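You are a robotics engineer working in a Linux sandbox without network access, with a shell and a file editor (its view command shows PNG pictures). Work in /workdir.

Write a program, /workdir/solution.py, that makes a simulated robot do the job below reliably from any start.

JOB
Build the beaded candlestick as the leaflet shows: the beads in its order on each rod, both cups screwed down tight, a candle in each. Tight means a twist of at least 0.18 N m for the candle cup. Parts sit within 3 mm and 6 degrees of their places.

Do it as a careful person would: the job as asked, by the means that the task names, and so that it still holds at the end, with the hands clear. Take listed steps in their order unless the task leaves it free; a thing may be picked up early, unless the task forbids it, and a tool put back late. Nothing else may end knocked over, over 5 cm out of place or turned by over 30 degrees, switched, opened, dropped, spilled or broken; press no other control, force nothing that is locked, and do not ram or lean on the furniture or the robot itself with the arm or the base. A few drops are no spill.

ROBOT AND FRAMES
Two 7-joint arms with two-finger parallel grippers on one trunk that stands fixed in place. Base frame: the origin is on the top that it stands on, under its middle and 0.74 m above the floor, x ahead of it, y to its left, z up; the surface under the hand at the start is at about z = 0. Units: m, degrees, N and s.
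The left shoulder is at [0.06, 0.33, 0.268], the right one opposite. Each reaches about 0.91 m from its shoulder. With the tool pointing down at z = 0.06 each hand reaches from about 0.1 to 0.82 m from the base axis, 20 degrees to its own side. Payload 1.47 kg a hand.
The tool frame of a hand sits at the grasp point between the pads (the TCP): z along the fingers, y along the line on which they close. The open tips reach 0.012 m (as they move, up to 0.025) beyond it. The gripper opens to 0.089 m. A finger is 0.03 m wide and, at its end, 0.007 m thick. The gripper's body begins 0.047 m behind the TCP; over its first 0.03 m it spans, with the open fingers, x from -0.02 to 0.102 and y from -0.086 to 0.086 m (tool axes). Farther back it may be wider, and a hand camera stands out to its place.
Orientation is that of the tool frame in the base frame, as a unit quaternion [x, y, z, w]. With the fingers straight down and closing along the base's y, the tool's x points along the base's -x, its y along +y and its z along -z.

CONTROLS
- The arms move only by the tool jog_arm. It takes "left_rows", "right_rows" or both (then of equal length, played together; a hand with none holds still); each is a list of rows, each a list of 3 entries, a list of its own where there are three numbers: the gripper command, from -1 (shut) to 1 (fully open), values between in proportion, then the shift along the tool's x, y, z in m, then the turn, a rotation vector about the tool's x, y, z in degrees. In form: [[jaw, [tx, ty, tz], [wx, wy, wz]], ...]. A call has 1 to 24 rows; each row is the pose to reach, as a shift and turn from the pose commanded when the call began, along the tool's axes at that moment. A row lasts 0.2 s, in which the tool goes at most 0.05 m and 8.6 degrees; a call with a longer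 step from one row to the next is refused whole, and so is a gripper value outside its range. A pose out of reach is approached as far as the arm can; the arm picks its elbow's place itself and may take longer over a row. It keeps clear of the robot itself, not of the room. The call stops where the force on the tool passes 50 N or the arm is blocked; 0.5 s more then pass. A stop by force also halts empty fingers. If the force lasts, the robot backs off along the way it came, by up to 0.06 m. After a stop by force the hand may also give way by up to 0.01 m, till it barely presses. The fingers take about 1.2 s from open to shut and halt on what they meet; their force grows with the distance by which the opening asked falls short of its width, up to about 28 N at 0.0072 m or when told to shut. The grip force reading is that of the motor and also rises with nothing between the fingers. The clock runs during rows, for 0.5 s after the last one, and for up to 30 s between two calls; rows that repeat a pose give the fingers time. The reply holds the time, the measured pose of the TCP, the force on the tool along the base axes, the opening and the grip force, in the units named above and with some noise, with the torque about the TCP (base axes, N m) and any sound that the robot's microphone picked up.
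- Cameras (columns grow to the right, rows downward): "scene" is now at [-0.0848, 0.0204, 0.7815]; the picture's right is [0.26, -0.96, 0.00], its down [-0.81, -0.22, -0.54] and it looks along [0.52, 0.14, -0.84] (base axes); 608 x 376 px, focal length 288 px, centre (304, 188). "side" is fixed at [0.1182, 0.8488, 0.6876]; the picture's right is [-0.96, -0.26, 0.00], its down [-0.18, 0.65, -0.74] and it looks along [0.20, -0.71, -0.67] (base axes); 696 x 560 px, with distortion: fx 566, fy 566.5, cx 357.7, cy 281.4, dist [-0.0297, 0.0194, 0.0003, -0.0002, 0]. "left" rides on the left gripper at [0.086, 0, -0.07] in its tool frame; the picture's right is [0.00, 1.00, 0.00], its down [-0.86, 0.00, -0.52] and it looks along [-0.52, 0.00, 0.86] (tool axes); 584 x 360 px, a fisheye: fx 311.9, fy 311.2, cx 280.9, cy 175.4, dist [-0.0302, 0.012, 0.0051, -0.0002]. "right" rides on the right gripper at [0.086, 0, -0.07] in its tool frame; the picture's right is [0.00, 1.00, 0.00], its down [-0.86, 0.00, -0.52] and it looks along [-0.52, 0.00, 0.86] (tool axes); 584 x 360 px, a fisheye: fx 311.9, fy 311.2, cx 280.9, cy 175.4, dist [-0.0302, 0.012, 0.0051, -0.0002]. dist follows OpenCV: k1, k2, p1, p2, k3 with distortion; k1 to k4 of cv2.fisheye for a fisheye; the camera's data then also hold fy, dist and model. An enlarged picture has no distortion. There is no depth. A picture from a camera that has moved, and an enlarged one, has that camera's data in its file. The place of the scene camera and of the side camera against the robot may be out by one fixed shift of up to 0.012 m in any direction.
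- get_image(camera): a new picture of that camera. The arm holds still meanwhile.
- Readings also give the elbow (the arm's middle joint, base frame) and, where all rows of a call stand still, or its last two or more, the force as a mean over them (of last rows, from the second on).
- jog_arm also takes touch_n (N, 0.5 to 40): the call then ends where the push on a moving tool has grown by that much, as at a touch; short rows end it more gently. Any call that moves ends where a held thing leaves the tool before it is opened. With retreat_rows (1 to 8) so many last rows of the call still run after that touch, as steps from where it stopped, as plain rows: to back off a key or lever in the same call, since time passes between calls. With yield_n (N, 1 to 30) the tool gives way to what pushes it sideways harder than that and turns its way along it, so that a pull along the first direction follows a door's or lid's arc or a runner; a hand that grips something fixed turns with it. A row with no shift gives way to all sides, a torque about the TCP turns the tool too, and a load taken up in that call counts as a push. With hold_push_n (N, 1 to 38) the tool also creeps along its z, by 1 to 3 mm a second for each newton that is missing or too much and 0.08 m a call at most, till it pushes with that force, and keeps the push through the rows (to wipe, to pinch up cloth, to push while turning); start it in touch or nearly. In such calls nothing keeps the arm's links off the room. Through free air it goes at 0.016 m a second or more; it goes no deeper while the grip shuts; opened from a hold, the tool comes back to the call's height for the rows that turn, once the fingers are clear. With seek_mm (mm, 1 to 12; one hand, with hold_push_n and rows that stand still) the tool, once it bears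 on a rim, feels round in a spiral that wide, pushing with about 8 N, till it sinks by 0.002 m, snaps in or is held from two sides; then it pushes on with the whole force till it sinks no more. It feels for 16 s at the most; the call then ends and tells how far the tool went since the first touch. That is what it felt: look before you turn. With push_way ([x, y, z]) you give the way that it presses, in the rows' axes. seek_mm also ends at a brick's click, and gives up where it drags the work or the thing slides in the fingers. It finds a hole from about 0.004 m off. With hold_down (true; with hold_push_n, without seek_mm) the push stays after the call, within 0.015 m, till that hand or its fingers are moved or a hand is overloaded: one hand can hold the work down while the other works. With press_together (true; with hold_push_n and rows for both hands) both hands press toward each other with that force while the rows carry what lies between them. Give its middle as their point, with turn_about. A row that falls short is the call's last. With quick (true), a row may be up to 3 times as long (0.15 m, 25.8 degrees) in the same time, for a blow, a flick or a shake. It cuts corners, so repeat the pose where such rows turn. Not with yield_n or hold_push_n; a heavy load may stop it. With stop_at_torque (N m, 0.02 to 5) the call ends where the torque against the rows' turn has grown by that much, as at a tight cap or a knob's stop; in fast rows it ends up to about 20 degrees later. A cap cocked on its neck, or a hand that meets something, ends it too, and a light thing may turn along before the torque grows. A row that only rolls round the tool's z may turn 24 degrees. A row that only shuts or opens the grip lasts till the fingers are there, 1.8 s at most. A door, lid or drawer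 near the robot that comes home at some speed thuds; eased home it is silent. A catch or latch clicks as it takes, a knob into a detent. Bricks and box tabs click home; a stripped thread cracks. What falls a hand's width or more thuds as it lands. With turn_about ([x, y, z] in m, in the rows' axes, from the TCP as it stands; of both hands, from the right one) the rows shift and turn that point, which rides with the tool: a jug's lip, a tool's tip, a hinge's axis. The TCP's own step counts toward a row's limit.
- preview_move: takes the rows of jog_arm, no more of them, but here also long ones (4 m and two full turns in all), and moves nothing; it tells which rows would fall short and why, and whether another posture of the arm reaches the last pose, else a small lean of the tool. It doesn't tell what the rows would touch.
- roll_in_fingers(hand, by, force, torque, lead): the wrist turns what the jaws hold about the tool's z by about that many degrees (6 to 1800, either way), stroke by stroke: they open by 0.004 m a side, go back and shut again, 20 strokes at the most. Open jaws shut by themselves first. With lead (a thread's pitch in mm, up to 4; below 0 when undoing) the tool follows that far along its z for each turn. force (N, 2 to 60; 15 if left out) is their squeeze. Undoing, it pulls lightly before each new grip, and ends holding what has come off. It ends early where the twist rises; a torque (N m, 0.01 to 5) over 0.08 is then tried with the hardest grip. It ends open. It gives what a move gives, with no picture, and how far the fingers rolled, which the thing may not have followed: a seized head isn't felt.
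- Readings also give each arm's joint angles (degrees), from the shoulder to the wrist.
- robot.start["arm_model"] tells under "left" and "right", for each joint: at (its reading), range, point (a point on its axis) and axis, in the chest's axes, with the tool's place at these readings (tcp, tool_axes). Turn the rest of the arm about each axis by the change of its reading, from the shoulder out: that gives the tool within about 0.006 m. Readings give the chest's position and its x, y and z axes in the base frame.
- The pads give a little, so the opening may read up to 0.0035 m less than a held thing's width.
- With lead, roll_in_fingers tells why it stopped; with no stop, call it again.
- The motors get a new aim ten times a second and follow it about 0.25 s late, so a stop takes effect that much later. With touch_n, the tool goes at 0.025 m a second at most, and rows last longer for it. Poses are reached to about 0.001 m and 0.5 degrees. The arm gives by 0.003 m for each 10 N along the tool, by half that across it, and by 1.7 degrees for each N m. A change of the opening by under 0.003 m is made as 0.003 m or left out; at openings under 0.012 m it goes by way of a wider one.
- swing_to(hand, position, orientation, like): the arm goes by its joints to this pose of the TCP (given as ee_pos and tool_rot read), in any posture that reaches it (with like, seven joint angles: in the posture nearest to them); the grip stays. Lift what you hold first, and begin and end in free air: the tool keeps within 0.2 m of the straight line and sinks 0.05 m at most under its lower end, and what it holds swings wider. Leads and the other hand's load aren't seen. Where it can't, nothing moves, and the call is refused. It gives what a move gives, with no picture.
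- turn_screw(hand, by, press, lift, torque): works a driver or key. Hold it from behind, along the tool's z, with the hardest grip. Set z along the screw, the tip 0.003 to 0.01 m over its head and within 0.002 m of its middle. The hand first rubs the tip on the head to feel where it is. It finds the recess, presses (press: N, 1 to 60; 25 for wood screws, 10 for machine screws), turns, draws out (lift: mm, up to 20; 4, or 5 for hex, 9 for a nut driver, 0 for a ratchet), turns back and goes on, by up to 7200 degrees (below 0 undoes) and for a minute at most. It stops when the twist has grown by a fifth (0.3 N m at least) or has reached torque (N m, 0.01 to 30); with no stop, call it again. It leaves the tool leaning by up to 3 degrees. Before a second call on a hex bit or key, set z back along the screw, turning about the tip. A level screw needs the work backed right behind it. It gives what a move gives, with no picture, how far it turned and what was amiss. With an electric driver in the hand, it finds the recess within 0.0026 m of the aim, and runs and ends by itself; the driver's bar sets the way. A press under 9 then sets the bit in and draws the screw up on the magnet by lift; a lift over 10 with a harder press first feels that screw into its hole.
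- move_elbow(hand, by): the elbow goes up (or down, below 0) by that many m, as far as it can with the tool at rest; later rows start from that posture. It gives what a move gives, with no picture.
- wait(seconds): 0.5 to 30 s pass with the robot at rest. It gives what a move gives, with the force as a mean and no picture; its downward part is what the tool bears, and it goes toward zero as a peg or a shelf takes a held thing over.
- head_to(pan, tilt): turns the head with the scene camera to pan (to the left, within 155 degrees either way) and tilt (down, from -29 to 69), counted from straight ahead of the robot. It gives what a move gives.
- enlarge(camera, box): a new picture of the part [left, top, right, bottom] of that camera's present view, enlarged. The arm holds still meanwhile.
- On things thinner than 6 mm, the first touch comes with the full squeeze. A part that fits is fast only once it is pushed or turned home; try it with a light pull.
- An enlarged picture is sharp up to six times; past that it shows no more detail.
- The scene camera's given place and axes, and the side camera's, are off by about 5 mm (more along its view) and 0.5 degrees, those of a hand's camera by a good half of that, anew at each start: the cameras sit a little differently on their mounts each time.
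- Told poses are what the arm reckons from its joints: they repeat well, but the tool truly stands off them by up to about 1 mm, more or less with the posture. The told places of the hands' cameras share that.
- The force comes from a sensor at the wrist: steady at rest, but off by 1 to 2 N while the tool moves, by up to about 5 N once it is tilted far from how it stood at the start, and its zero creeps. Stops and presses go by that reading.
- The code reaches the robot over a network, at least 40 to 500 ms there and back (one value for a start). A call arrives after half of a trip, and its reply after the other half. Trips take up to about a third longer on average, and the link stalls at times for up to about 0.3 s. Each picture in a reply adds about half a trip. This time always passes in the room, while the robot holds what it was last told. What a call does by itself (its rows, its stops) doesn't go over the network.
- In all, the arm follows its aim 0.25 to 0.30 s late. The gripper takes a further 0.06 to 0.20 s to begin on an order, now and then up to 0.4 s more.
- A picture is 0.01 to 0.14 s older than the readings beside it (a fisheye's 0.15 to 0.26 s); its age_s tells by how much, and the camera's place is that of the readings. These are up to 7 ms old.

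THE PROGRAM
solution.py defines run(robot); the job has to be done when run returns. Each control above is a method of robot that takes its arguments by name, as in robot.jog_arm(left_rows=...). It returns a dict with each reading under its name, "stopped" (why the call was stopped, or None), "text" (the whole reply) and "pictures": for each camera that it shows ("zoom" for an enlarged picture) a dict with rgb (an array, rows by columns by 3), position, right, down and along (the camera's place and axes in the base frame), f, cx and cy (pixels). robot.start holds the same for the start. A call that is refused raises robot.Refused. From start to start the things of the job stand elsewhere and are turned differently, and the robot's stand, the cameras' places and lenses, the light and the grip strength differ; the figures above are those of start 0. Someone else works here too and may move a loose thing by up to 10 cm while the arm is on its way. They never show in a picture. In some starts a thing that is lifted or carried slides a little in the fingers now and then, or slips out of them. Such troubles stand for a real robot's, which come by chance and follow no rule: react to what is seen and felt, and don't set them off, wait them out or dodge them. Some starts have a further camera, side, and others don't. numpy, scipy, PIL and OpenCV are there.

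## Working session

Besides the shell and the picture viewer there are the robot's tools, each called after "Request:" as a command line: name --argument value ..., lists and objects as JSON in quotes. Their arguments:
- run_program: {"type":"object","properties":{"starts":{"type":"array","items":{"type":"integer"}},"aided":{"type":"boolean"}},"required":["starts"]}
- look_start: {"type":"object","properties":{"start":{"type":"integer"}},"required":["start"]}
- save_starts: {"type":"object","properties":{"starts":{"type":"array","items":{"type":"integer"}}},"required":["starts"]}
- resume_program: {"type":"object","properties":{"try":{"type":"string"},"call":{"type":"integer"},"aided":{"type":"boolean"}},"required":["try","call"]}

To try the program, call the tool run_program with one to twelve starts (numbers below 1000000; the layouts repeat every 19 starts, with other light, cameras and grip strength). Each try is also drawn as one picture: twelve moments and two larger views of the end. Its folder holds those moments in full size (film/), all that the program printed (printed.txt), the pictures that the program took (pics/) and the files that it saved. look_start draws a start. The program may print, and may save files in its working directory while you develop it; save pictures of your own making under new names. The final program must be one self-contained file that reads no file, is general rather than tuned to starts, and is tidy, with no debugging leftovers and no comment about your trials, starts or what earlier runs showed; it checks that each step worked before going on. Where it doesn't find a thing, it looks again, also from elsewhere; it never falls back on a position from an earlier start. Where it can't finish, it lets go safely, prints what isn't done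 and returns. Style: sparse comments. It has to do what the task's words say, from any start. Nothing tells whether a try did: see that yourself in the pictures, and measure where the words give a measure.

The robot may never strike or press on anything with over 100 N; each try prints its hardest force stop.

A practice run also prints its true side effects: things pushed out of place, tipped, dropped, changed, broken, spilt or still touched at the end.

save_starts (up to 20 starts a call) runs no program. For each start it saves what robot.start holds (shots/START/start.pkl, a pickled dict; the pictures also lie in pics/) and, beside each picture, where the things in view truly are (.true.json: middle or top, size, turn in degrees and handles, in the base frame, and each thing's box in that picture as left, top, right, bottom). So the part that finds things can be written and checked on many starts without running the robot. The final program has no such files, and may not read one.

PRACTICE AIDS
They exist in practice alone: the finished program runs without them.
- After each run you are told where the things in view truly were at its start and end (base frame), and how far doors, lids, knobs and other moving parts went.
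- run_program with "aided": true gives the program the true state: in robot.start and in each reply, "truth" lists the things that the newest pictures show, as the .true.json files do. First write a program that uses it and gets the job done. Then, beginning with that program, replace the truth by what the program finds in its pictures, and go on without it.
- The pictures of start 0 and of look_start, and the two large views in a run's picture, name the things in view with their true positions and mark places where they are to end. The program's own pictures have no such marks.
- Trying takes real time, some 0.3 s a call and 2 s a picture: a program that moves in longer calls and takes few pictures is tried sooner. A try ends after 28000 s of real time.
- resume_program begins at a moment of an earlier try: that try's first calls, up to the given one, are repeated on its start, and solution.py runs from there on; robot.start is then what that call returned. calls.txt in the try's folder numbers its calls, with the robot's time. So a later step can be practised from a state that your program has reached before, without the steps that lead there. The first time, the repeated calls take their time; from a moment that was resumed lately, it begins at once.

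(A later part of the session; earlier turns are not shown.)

```bash
cd /workdir && wc -l src/*.py && cat src/00_head.py src/10_kin.py src/20_space.py
```

```text
    11 src/00_head.py
    91 src/10_kin.py
   304 src/20_space.py
   242 src/30_view.py
   126 src/40_shapes.py
   351 src/45_find.py
   137 src/50_rig.py
   128 src/55_world.py
   257 src/60_plan.py
   726 src/70_job.py
  2373 total
import copy
import math
from collections import namedtuple
from contextlib import suppress
from functools import cache, reduce
from itertools import product

import cv2
import numpy as np
from scipy.spatial.transform import Rotation

# ---------------------------------------------------------------- arm geometry

SHOULDER = {"left": np.array([0.06, 0.33, 0.268]), "right": np.array([0.06, -0.33, 0.268])}
JOINT_SIGN = {"left": np.array([-1, 1, -1, 1, -1, 1, -1]), "right": np.ones(7)}
JOINT_LOW = np.radians([-175, -116, -175, -3, -175, -95, -175])
JOINT_HIGH = np.radians([175, 118, 175, 181, 175, 178, 175])
EASY_LOW = np.radians([-166, -66, -85, 25, -76, 18, -170])
EASY_HIGH = np.radians([166, 85, 85, 166, 76, 165, 170])
# With the upper arm farther back than this, swing_to may choose another posture than the one asked for.
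ELBOW_BACK, SHOULDER_BACK = -0.12, math.radians(-46)
REST = {"left": np.radians([38, -39, -60, 116, -17, 98, 20]), "right": np.radians([-20, -40, 26, 137, -2, 87, -66])}
UPPER_ARM = np.array([0.0525, 0, 0.293])
FOREARM = np.array([-0.0775, 0, 0.3425])
WRIST = np.array([-0.076, 0, 0.247])
HALF_TURN = np.diag([-1.0, -1.0, 1.0])
UP = np.array([0.0, 0.0, 1.0])


def unit(v):
    v = np.asarray(v, float)
    return v / np.maximum(np.linalg.norm(v, axis=-1, keepdims=True), 1e-12)


def angle_between(a, b):
    return np.degrees(np.arccos(np.clip((a * b).sum(-1), -1, 1)))


def about(axis, angle):
    c, s = np.cos(angle), np.sin(angle)
    i, j = (axis + 1) % 3, (axis + 2) % 3
    R = np.zeros(np.shape(angle) + (3, 3))
    R[..., axis, axis] = 1
    R[..., i, i], R[..., j, j], R[..., j, i], R[..., i, j] = c, c, s, -s
    return R


def frame_on(axis):
    """Axes whose z is the given one."""
    x = unit(np.cross(axis, (0.31, 0.95, 0.07)))
    return np.stack([x, np.cross(axis, x), axis], -1)


def tool_down(yaw, tilt=0.0):
    """Fingers down, the camera looking toward yaw; a tilt above zero lowers the camera."""
    return about(2, np.radians(yaw)) @ np.diag([-1.0, 1.0, -1.0]) @ about(1, -np.radians(tilt))


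def link_frames(hand, q):
    """Origins and axes of links 1 to 6 and of the tool, for postures q (n by 7, radians)."""
    q = np.atleast_2d(q) * JOINT_SIGN[hand]
    R = [about(2, q[:, 0])]
    for k in range(1, 7):
        R.append(R[-1] @ about(1 if k % 2 else 2, q[:, k]))
    shoulder = np.broadcast_to(SHOULDER[hand], (len(q), 3))
    elbow = shoulder + R[2] @ UPPER_ARM
    wrist = elbow + R[3] @ FOREARM
    R[6] = R[6] @ HALF_TURN
    return [shoulder, shoulder, elbow, elbow, wrist, wrist, wrist + R[5] @ WRIST], R


def postures(hand, p, R, step=4.0):
    """The easy postures that reach a tool pose, sampled along the last joint."""
    q7 = np.tile(np.radians(np.arange(-174, 174.1, step)), 2)
    side = np.repeat([1, -1], len(q7) // 2)
    R6 = R @ HALF_TURN @ about(2, -q7)
    d = p - R6 @ WRIST - SHOULDER[hand]
    a, b = np.linalg.norm(UPPER_ARM), np.linalg.norm(FOREARM)
    bend = ((d * d).sum(1) - a * a - b * b) / (2 * a * b)
    q4 = math.atan2(UPPER_ARM[0], UPPER_ARM[2]) - math.atan2(FOREARM[0], FOREARM[2]) + np.arccos(np.clip(bend, -1, 1))
    fold = about(1, q4)
    w = unit(UPPER_ARM + fold @ FOREARM)
    along = (fold[:, :, 2] * w).sum(1)
    e = fold[:, :, 2] - along[:, None] * w
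    d, y6 = unit(d), R6[:, :, 1]
    y_along = (y6 * d).sum(1)
    e1 = y6 - y_along[:, None] * d
    c = -along * y_along / np.maximum(np.linalg.norm(e, axis=1) * np.linalg.norm(e1, axis=1), 1e-9)
    valid = (np.abs(bend) < 1) & (np.abs(c) < 1)
    c, e, e1 = np.clip(c, -1, 1), unit(e), unit(e1)
    f = c[:, None] * e1 + (side * np.sqrt(1 - c * c))[:, None] * np.cross(d, e1)
    R3 = np.stack([d, f, np.cross(d, f)], 2) @ np.stack([w, e, np.cross(w, e)], 1)
    M = (R3 @ fold).transpose(0, 2, 1) @ R6
    q5, q6 = np.arctan2(-M[:, 0, 1], M[:, 1, 1]), np.arctan2(-M[:, 2, 0], M[:, 2, 2])
    found = []
    for s in (1, -1):
        q1 = np.arctan2(s * R3[:, 1, 2], s * R3[:, 0, 2])
        q3 = np.arctan2(s * R3[:, 2, 1], -s * R3[:, 2, 0])
        q2 = s * np.arccos(np.clip(R3[:, 2, 2], -1, 1))
        found.append(np.stack([q1, q2, q3, q4, q5, q6, q7], 1)[valid])
    q = np.concatenate(found) * JOINT_SIGN[hand]
    return q[((q > EASY_LOW) & (q < EASY_HIGH)).all(1)]


# ---------------------------------------------------------------- free space

# link, x, y, z, radius; the left arm mirrors y
LINK_BALLS = np.array([
    (0, 0, 0, -0.07, 0.05), (0, 0, 0, 0, 0.052),
    (1, 0, 0.075, 0, 0.05), (1, 0, 0.08, 0.06, 0.05), (1, 0, 0.07, 0.12, 0.052), (1, 0, 0, 0.14, 0.05),
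    (2, -0.0525, 0, -0.10, 0.048), (2, -0.035, 0.015, -0.06, 0.048), (2, 0, 0.045, 0, 0.048), (2, 0, 0, 0, 0.046),
    (3, 0, -0.05, 0, 0.046), (3, -0.04, -0.06, 0.02, 0.046), (3, -0.0775, -0.04, 0.05, 0.048),
    (3, -0.0775, 0, 0.11, 0.046), (3, -0.0775, 0, 0.17, 0.046),
    (4, 0, 0, -0.13, 0.044), (4, 0, -0.04, -0.09, 0.04), (4, 0, -0.065, -0.045, 0.04), (4, 0, -0.06, 0, 0.043),
    (5, 0, 0, 0, 0.043), (5, -0.076, 0, -0.012, 0.046), (5, -0.076, 0, 0.045, 0.041), (5, -0.035, 0, 0.02, 0.04),
])
BALL_LINK = LINK_BALLS[:, 0].astype(int)
TRUNK_BALLS = np.array(
    [(0.06, y, z, 0.051) for y in (0.33, -0.33) for z in np.arange(0.02, 0.19, 0.027)]
    + [(0.06 + 0.054 * math.cos(a), y + 0.054 * math.sin(a), 0.002, 0.011)
       for y in (0.33, -0.33) for a in np.arange(0, 6.28, 0.2)]
    + [(-0.02, 0.33, 0.04, 0.04), (-0.02, -0.33, 0.04, 0.04)]
    + [(0, 0, 0.01, 0.048), (0, 0, 0.045, 0.05), (0.02, 0, 0.1, 0.04), (-0.03, 0, 0.1, 0.04), (-0.09, 0, 0.1, 0.04)]
    + [(-0.02 - 0.16 * (z - 0.1), 0, z, 0.035) for z in np.arange(0.14, 0.75, 0.04)]
    + [(-0.1, 0, 0.8, 0.09)])
CORNERS = np.array([(x, y, z) for x in (-1, 1) for y in (-1, 1) for z in (-1, 1)], float)
FULL_OPEN = 0.089
PAD_HALF = 0.016


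def tip_reach(width):
    """How far the finger tips stand beyond the TCP at an opening."""
    return math.sqrt(0.055 ** 2 - ((width - 0.018) / 2) ** 2) - 0.0299


def hand_boxes(width, shut_to=None):
    """Middles and half sizes of boxes round the hand; the first two are the pads, swept down to shut_to."""
    inner = width if shut_to is None else shut_to
    tip, back, w = max(tip_reach(width), tip_reach(inner)), tip_reach(width), width / 2
    finger = [
        (-PAD_HALF, PAD_HALF, inner / 2, w + 0.007, back - 0.042, tip),
        (-0.0095, 0.0095, inner / 2 + 0.007, w + 0.0145, back - 0.052, tip - 0.008),
        (-0.014, 0.014, min(inner / 2 + 0.002, 0.014), w + 0.016, -0.05, tip - 0.041),
        (-0.008, 0.008, inner / 2 + 0.012, w + 0.032, back - 0.075, tip - 0.051),
        (-0.008, 0.008, 0.045, min(w + 0.051, 0.087), back - 0.1, tip - 0.062),
    ]
    boxes = [(x0, x1, s * y0, s * y1, z0, z1) for x0, x1, y0, y1, z0, z1 in finger for s in (1, -1)] + [
        (-0.026, 0.026, -0.051, 0.051, -0.08, -0.047), (-0.036, 0.036, -0.05, 0.05, -0.18, -0.08),
        (-0.054, -0.026, -0.016, 0.016, -0.114, -0.077), (0.073, 0.107, -0.021, 0.021, -0.094, -0.058),
        (0.03, 0.08, -0.008, 0.008, -0.12, -0.078),
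    ]
    boxes = np.array(boxes).reshape(-1, 3, 2)
    return boxes.mean(2), np.abs(boxes[..., 1] - boxes[..., 0]) / 2


# The robot's own guard halts a hand well short of the shoulder posts: rings of balls (x, radius, ball, height).
GUARD_RINGS = ([(0.075, 0.0722, 0.004, 0.04)] + [(0.075, 0.0715, 0.016, z) for z in (0.055, 0.07, 0.085)]
               + [(0.065, 0.07, 0.023, z) for z in (0.1, 0.125, 0.15, 0.175)])
GUARDED_POSTS = np.array([(x + (r - ball) * math.cos(a), y + (r - ball) * math.sin(a), z, ball)
                          for (x, r, ball, z), y in product(GUARD_RINGS, (0.33, -0.33)) for a in np.arange(-2.1, 2.11, 14 * ball)])
FEET = np.array([(0.06, 0.33, 0), (0.06, -0.33, 0), (-0.03, 0, 0)])


def as_balls(points, radius):
    return np.column_stack([points, np.full(len(points), radius)])


def box_corners(boxes):
    return (boxes[0][:, None] + CORNERS * boxes[1][:, None]).reshape(-1, 3)


def box_distance(coordinates, middle, half):
    """Signed distance to a box; the coordinates run along the first axis."""
    d = [np.abs(c - m) - h for c, m, h in zip(coordinates, middle, half)]
    return np.sqrt(sum(np.maximum(v, 0) ** 2 for v in d)) + np.minimum(reduce(np.maximum, d), 0)


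def boxes_to_balls(p, R, boxes, balls):
    """Least gap between the hand's boxes at n poses and balls (m by 4, or n by m by 4)."""
    gap = np.full(len(p), 1.0)
    if balls.shape[-2]:
        local = np.ascontiguousarray(np.moveaxis((balls[..., :3] - p[:, None]) @ R, -1, 0), np.float32)
        distance = reduce(np.minimum, (box_distance(local, *box) for box in zip(*np.float32(boxes))))
        gap = (distance - balls[..., 3]).min(1)
    return gap


def ball_gaps(a, b):
    """Least gap between two sets of balls, for each of n postures."""
    if not b.shape[-2]:
        return np.full(len(a), 1.0)
    d = np.sqrt(sum((a[:, :, None, k] - b[..., None, :, k]) ** 2 for k in range(3)))
    return (d - a[:, :, None, 3] - b[..., None, :, 3]).min((1, 2))


def arm_balls(hand, origins, axes):
    centres = LINK_BALLS[:, 1:4] * (1, 1 if hand == "right" else -1, 1)
    at = np.stack([origins[k] + axes[k] @ c for k, c in zip(BALL_LINK, centres)], 1)
    return np.concatenate([at, np.broadcast_to(LINK_BALLS[:, 4:], at.shape[:2] + (1,))], 2)


def whole_arm_balls(hand, q, width):
    origins, axes = link_frames(hand, q)
    local = [(0, 0, z, 0.052) for z in (-0.08, -0.12, -0.16)] + [(0.09, 0, -0.076, 0.03), (0.055, 0, -0.1, 0.02)]
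    for s in (1, -1):
        local += [(0, s * (width / 2 + 0.005), z, 0.022) for z in (0.008, -0.02)] + [(0, s * 0.058, -0.06, 0.032)]
    local = np.array(local)
    hand_balls = np.column_stack([origins[6][0] + local[:, :3] @ axes[6][0].T, local[:, 3]])
    return np.vstack([arm_balls(hand, origins, axes)[0], hand_balls])


class Slab:
    """A flat box on the table: a parts board or the candlestick's base plate."""

    def __init__(self, middle, yaw, half, top):
        self.middle, self.yaw, self.half, self.top = np.array(middle, float), yaw, np.array(half, float), top

    def local(self, points):
        return (points[..., :2] - self.middle) @ about(2, self.yaw)[:2, :2]

    def world(self, xy, z):
        xy = self.middle + np.asarray(xy) @ about(2, self.yaw)[:2, :2].T
        return np.concatenate([xy, np.full(xy.shape[:-1] + (1,), z)], -1)

    def outside(self, points):
        return box_distance(np.moveaxis(self.local(points), -1, 0), (0, 0), self.half)

    def gap(self, points, wider=0.0):
        a, b = self.outside(points) - wider, points[..., 2] - self.top
        return np.hypot(np.maximum(a, 0), np.maximum(b, 0)) + np.minimum(np.maximum(a, b), 0)

    def rim(self, spacing):
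        """Points along the top's edges, and the edges' directions."""
        corners = self.world(self.half * [(1, 1), (-1, 1), (-1, -1), (1, -1)], self.top)
        points, ways = [], []
        for a, b in zip(corners, np.roll(corners, -1, 0)):
            t = np.linspace(0, 1, int(np.linalg.norm(b - a) / spacing) + 1, endpoint=False)[:, None]
            points.append(a + t * (b - a))
            ways.append(unit(b - a) + 0 * t)
        return np.vstack(points), np.vstack(ways)


class Room:
    """The walls, the shelf over the back of the table and the leaflet's stand, placed by its front edge's middle."""

    SHELF_DEPTH, SHELF_Z = 0.265, 0.645
    LEAFLET_HALF, LEAFLET_RISE = 0.209, np.array([0.152, 0, 0.268])

    def __init__(self, side_wall, back_wall, leaflet, leaflet_yaw=0.0):
        self.side_wall, self.back_wall = side_wall, back_wall
        self.leaflet, self.leaflet_yaw = np.array(leaflet), leaflet_yaw

    def leaflet_gap(self, points):
        x, y, z = np.moveaxis((points - self.leaflet) @ about(2, self.leaflet_yaw), -1, 0)
        back, _, up = unit(self.LEAFLET_RISE)
        return np.maximum(np.maximum(z * back - x * up, z - self.LEAFLET_RISE[2]), np.abs(y) - self.LEAFLET_HALF)

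    def gap(self, points):
        x, y, z = np.moveaxis(points, -1, 0)
        shelf = np.maximum(self.back_wall - self.SHELF_DEPTH - x, self.SHELF_Z - z)
        brackets = np.maximum(self.back_wall - 0.04 - x, 0.45 - z)
        far_end = np.maximum(self.side_wall + 1.25 - y, z - 0.12)
        return np.minimum.reduce([y - self.side_wall, self.back_wall - x, shelf, brackets, far_end,
                                  self.leaflet_gap(points)])


class Space:
    """What one arm has to keep clear of."""

    def __init__(self, hand, room, slabs, things, other_arm):
        self.hand, self.room, self.slabs, self.things = hand, room, slabs, things
        self.robot = np.vstack([TRUNK_BALLS, other_arm])
        self.solid = np.vstack([things, self.robot + (0, 0, 0, 0.006)])
        self.guarded = np.vstack([GUARDED_POSTS, other_arm + (0, 0, 0, 0.02)])
        own = np.hypot(*(self.robot[:, :2] - SHOULDER[hand][:2]).T) < 0.09
        self.foreign = self.robot[~(own & (self.robot[:, 2] < 0.2))]
        tall = things[things[:, 2] + things[:, 3] > 0.05]
        self.tall = tall[np.unique(np.round(tall[:, :3] / 0.012), axis=0, return_index=True)[1]]

    def ground_gap(self, points):
        return np.min([points[..., 2]] + [slab.gap(points, 0.0015) for slab in self.slabs], 0)

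    def hand_gap(self, p, R, boxes, sink=0.0):
        """Gap between the hand at n poses and everything but its own arm; the ground counts as lower by sink."""
        corners = p[:, None] + box_corners(boxes) @ np.swapaxes(R, -1, -2)
        gap = np.minimum(self.ground_gap(corners) + sink, self.room.gap(corners) - 0.005).min(1)
        low, high, R = corners.min(1), corners.max(1), np.broadcast_to(R, (len(p), 3, 3))
        for start, (balls, spare) in product(range(0, len(p), 24), ((self.solid, 0), (self.guarded, 0.007))):
            part, reach = slice(start, start + 24), balls[:, 3:] + 0.03
            near = ((balls[:, :3] + reach > low[part].min(0)) & (balls[:, :3] - reach < high[part].max(0))).all(1)
            apart = boxes_to_balls(p[part], R[part], boxes, balls[near])
            gap[part] = np.minimum(gap[part], apart + spare * np.sign(apart))
        return np.minimum(gap, 0.03)

    def arm_gap(self, q, boxes):
        """Gap between the links at n postures and everything, the arm's own hand included."""
        origins, axes = link_frames(self.hand, q)
        balls = arm_balls(self.hand, origins, axes)
        moving, far = balls[:, BALL_LINK >= 1], balls[:, BALL_LINK >= 3]
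        gap = (np.minimum(self.room.gap(moving[..., :3]), moving[..., 2] - 0.04) - moving[..., 3]).min(1) - 0.01
        return np.minimum.reduce([
            gap, ball_gaps(moving, self.foreign) - 0.01, ball_gaps(far, self.robot), ball_gaps(far, self.tall) - 0.015,
            ball_gaps(balls[:, BALL_LINK >= 4], balls[:, BALL_LINK <= 1]),
            boxes_to_balls(origins[6], axes[6], boxes, balls[:, BALL_LINK <= 3]) - 0.014])

    def path_gaps(self, q, boxes, headroom):
        """For n postures, the gaps of the links to the room and to all else, of the hand, and of both to the headroom."""
        origins, axes = link_frames(self.hand, q)
        balls = arm_balls(self.hand, origins, axes)
        return np.column_stack([
            (self.room.gap(balls[..., :3]) - balls[..., 3]).min(1) - 0.01,
            self.arm_gap(q, boxes) + 0.008, self.hand_gap(origins[6], axes[6], boxes),
            np.minimum(boxes_to_balls(origins[6], axes[6], boxes, headroom), ball_gaps(balls[:, BALL_LINK >= 3], headroom))])


def jacobian(hand, q):
    origins, axes = link_frames(hand, q)
    spin = np.stack([axes[k][:, :, 1 if k % 2 else 2] for k in range(7)], 1) * JOINT_SIGN[hand][:, None]
    lever = origins[6][:, None] - np.stack(origins, 1)
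    return np.concatenate([np.cross(spin, lever), 0.3 * spin], 2).transpose(0, 2, 1), origins[6], axes[6]


def follow_line(space, q, p, R, boxes):
    """The posture in which a straight move of the tool to p, R ends, and the share of the way that the arm has clear."""
    _, (p0,), (R0,) = jacobian(space.hand, q)
    turn = Rotation.from_matrix(R @ R0.T).as_rotvec()
    steps = int(max(np.linalg.norm(p - p0) / 0.015, np.linalg.norm(turn) / 0.1)) + 1
    path = [q]
    for t in np.arange(1, steps + 1) / steps:
        aim = Rotation.from_rotvec(turn * t).as_matrix() @ R0
        for _ in range(2):
            (J,), (at,), (axes,) = jacobian(space.hand, q)
            error = np.r_[p0 + t * (p - p0) - at, 0.3 * Rotation.from_matrix(aim @ axes.T).as_rotvec()]
            q = q + J.T @ np.linalg.solve(J @ J.T + 1e-5 * np.eye(6), error)
        if np.abs(error).max() > 0.003 or (q < JOINT_LOW + 0.07).any() or (q > JOINT_HIGH - 0.07).any():
            break
        path.append(q)
    gap = space.arm_gap(np.array(path), boxes)
    last = np.cumprod(gap > min(0.003, gap[0] - 0.001)).sum() - 1
    return path[last], last / steps


def ranked_postures(space, p, R, boxes, near):
    """A few clear and unlike postures for a tool pose with their costs, the best first."""
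    q = postures(space.hand, p, R, 6.0)
    elbow = link_frames(space.hand, q)[0][2]
    behind = 30 * np.maximum(ELBOW_BACK - elbow[:, 0], 0) + 40 * np.maximum(SHOULDER_BACK - q[:, 1], 0) ** 2
    q, behind = q[elbow[:, 2] > 0.3], behind[elbow[:, 2] > 0.3]
    if not len(q):
        return q, np.zeros(0)
    slack = np.minimum(q - EASY_LOW, EASY_HIGH - q)
    agility = np.linalg.svd(jacobian(space.hand, q)[0], compute_uv=False)[:, -1]
    cost = (np.abs(q - near) @ (0.15, 0.15, 0.15, 0.1, 0.12, 0.1, 0.05) + 0.15 * np.abs(q[:, [2, 4]]).sum(1)
            + 2 * np.maximum(0.25 - slack, 0).sum(1) + 20 * np.maximum(0.07 - agility, 0) + behind)
    order = np.argsort(cost)[:60]
    order = order[agility[order] > 0.025]
    q, cost = q[order], cost[order]
    if not len(q):
        return q, cost
    gap = space.arm_gap(q, boxes)
    cost = cost + 30 * np.maximum(0.03 - gap, 0)
    order = []
    for i in np.argsort(cost):
        if gap[i] > 0.004 and len(order) < 6 and (np.abs(q[order] - q[i]).max(1) > 0.25).all():
            order.append(i)
    return q[order], cost[order]


def joint_route(space, headroom, start, goal, boxes, rng):
    """Postures from start to goal that are joined by clear straight lines of the joints, or None."""
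    ends = space.path_gaps(np.array([start, goal]), boxes, headroom)

    def clear(a, b):
        q = np.linspace(a, b, int(np.abs(b - a).max() / 0.06) + 2)
        apart = np.abs(q[:, None] - (start, goal)).max(2, keepdims=True)
        need = np.minimum((ends - 0.002 + 0.03 * apart).min(1), 0.022)
        return all((space.path_gaps(q[i::4], boxes, headroom) >= need[i::4]).all() for i in range(min(4, len(q))))

    if clear(start, goal):
        return [start, goal]
    trees = [[(start, None)], [(goal, None)]]
    for attempt in range(500):
        grow, other = trees[attempt % 2], trees[1 - attempt % 2]
        spread = min(0.25 + attempt / 120, 1.3)
        aim = np.clip(start + rng.random() * (goal - start) + rng.normal(0, spread, 7), EASY_LOW, EASY_HIGH)
        aim[1] = max(aim[1], SHOULDER_BACK - 0.0005 * max(attempt - 250, 0))
        parent = min(grow, key=lambda node: np.linalg.norm(node[0] - aim))
        aim = parent[0] + (aim - parent[0]) * min(1, 1.0 / np.abs(aim - parent[0]).max())
        origins = link_frames(space.hand, aim)[0]
        if origins[6][0, 2] > 0.55 or origins[2][0, 0] < ELBOW_BACK - 0.0001 * attempt or not clear(parent[0], aim):
            continue
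        grow.append((aim, parent))
        link = min(other, key=lambda node: np.linalg.norm(node[0] - aim))
        if clear(aim, link[0]):
            route = []
            for node in (grow[-1], link) if attempt % 2 == 0 else (link, grow[-1]):
                route.reverse()
                while node:
                    route.append(node[0])
                    node = node[1]
            short = [0]
            while short[-1] < len(route) - 1:
                i = short[-1]
                short.append(next(j for j in range(len(route) - 1, i, -1) if j == i + 1 or clear(route[i], route[j])))
            return [route[i] for i in short]
    return None
```

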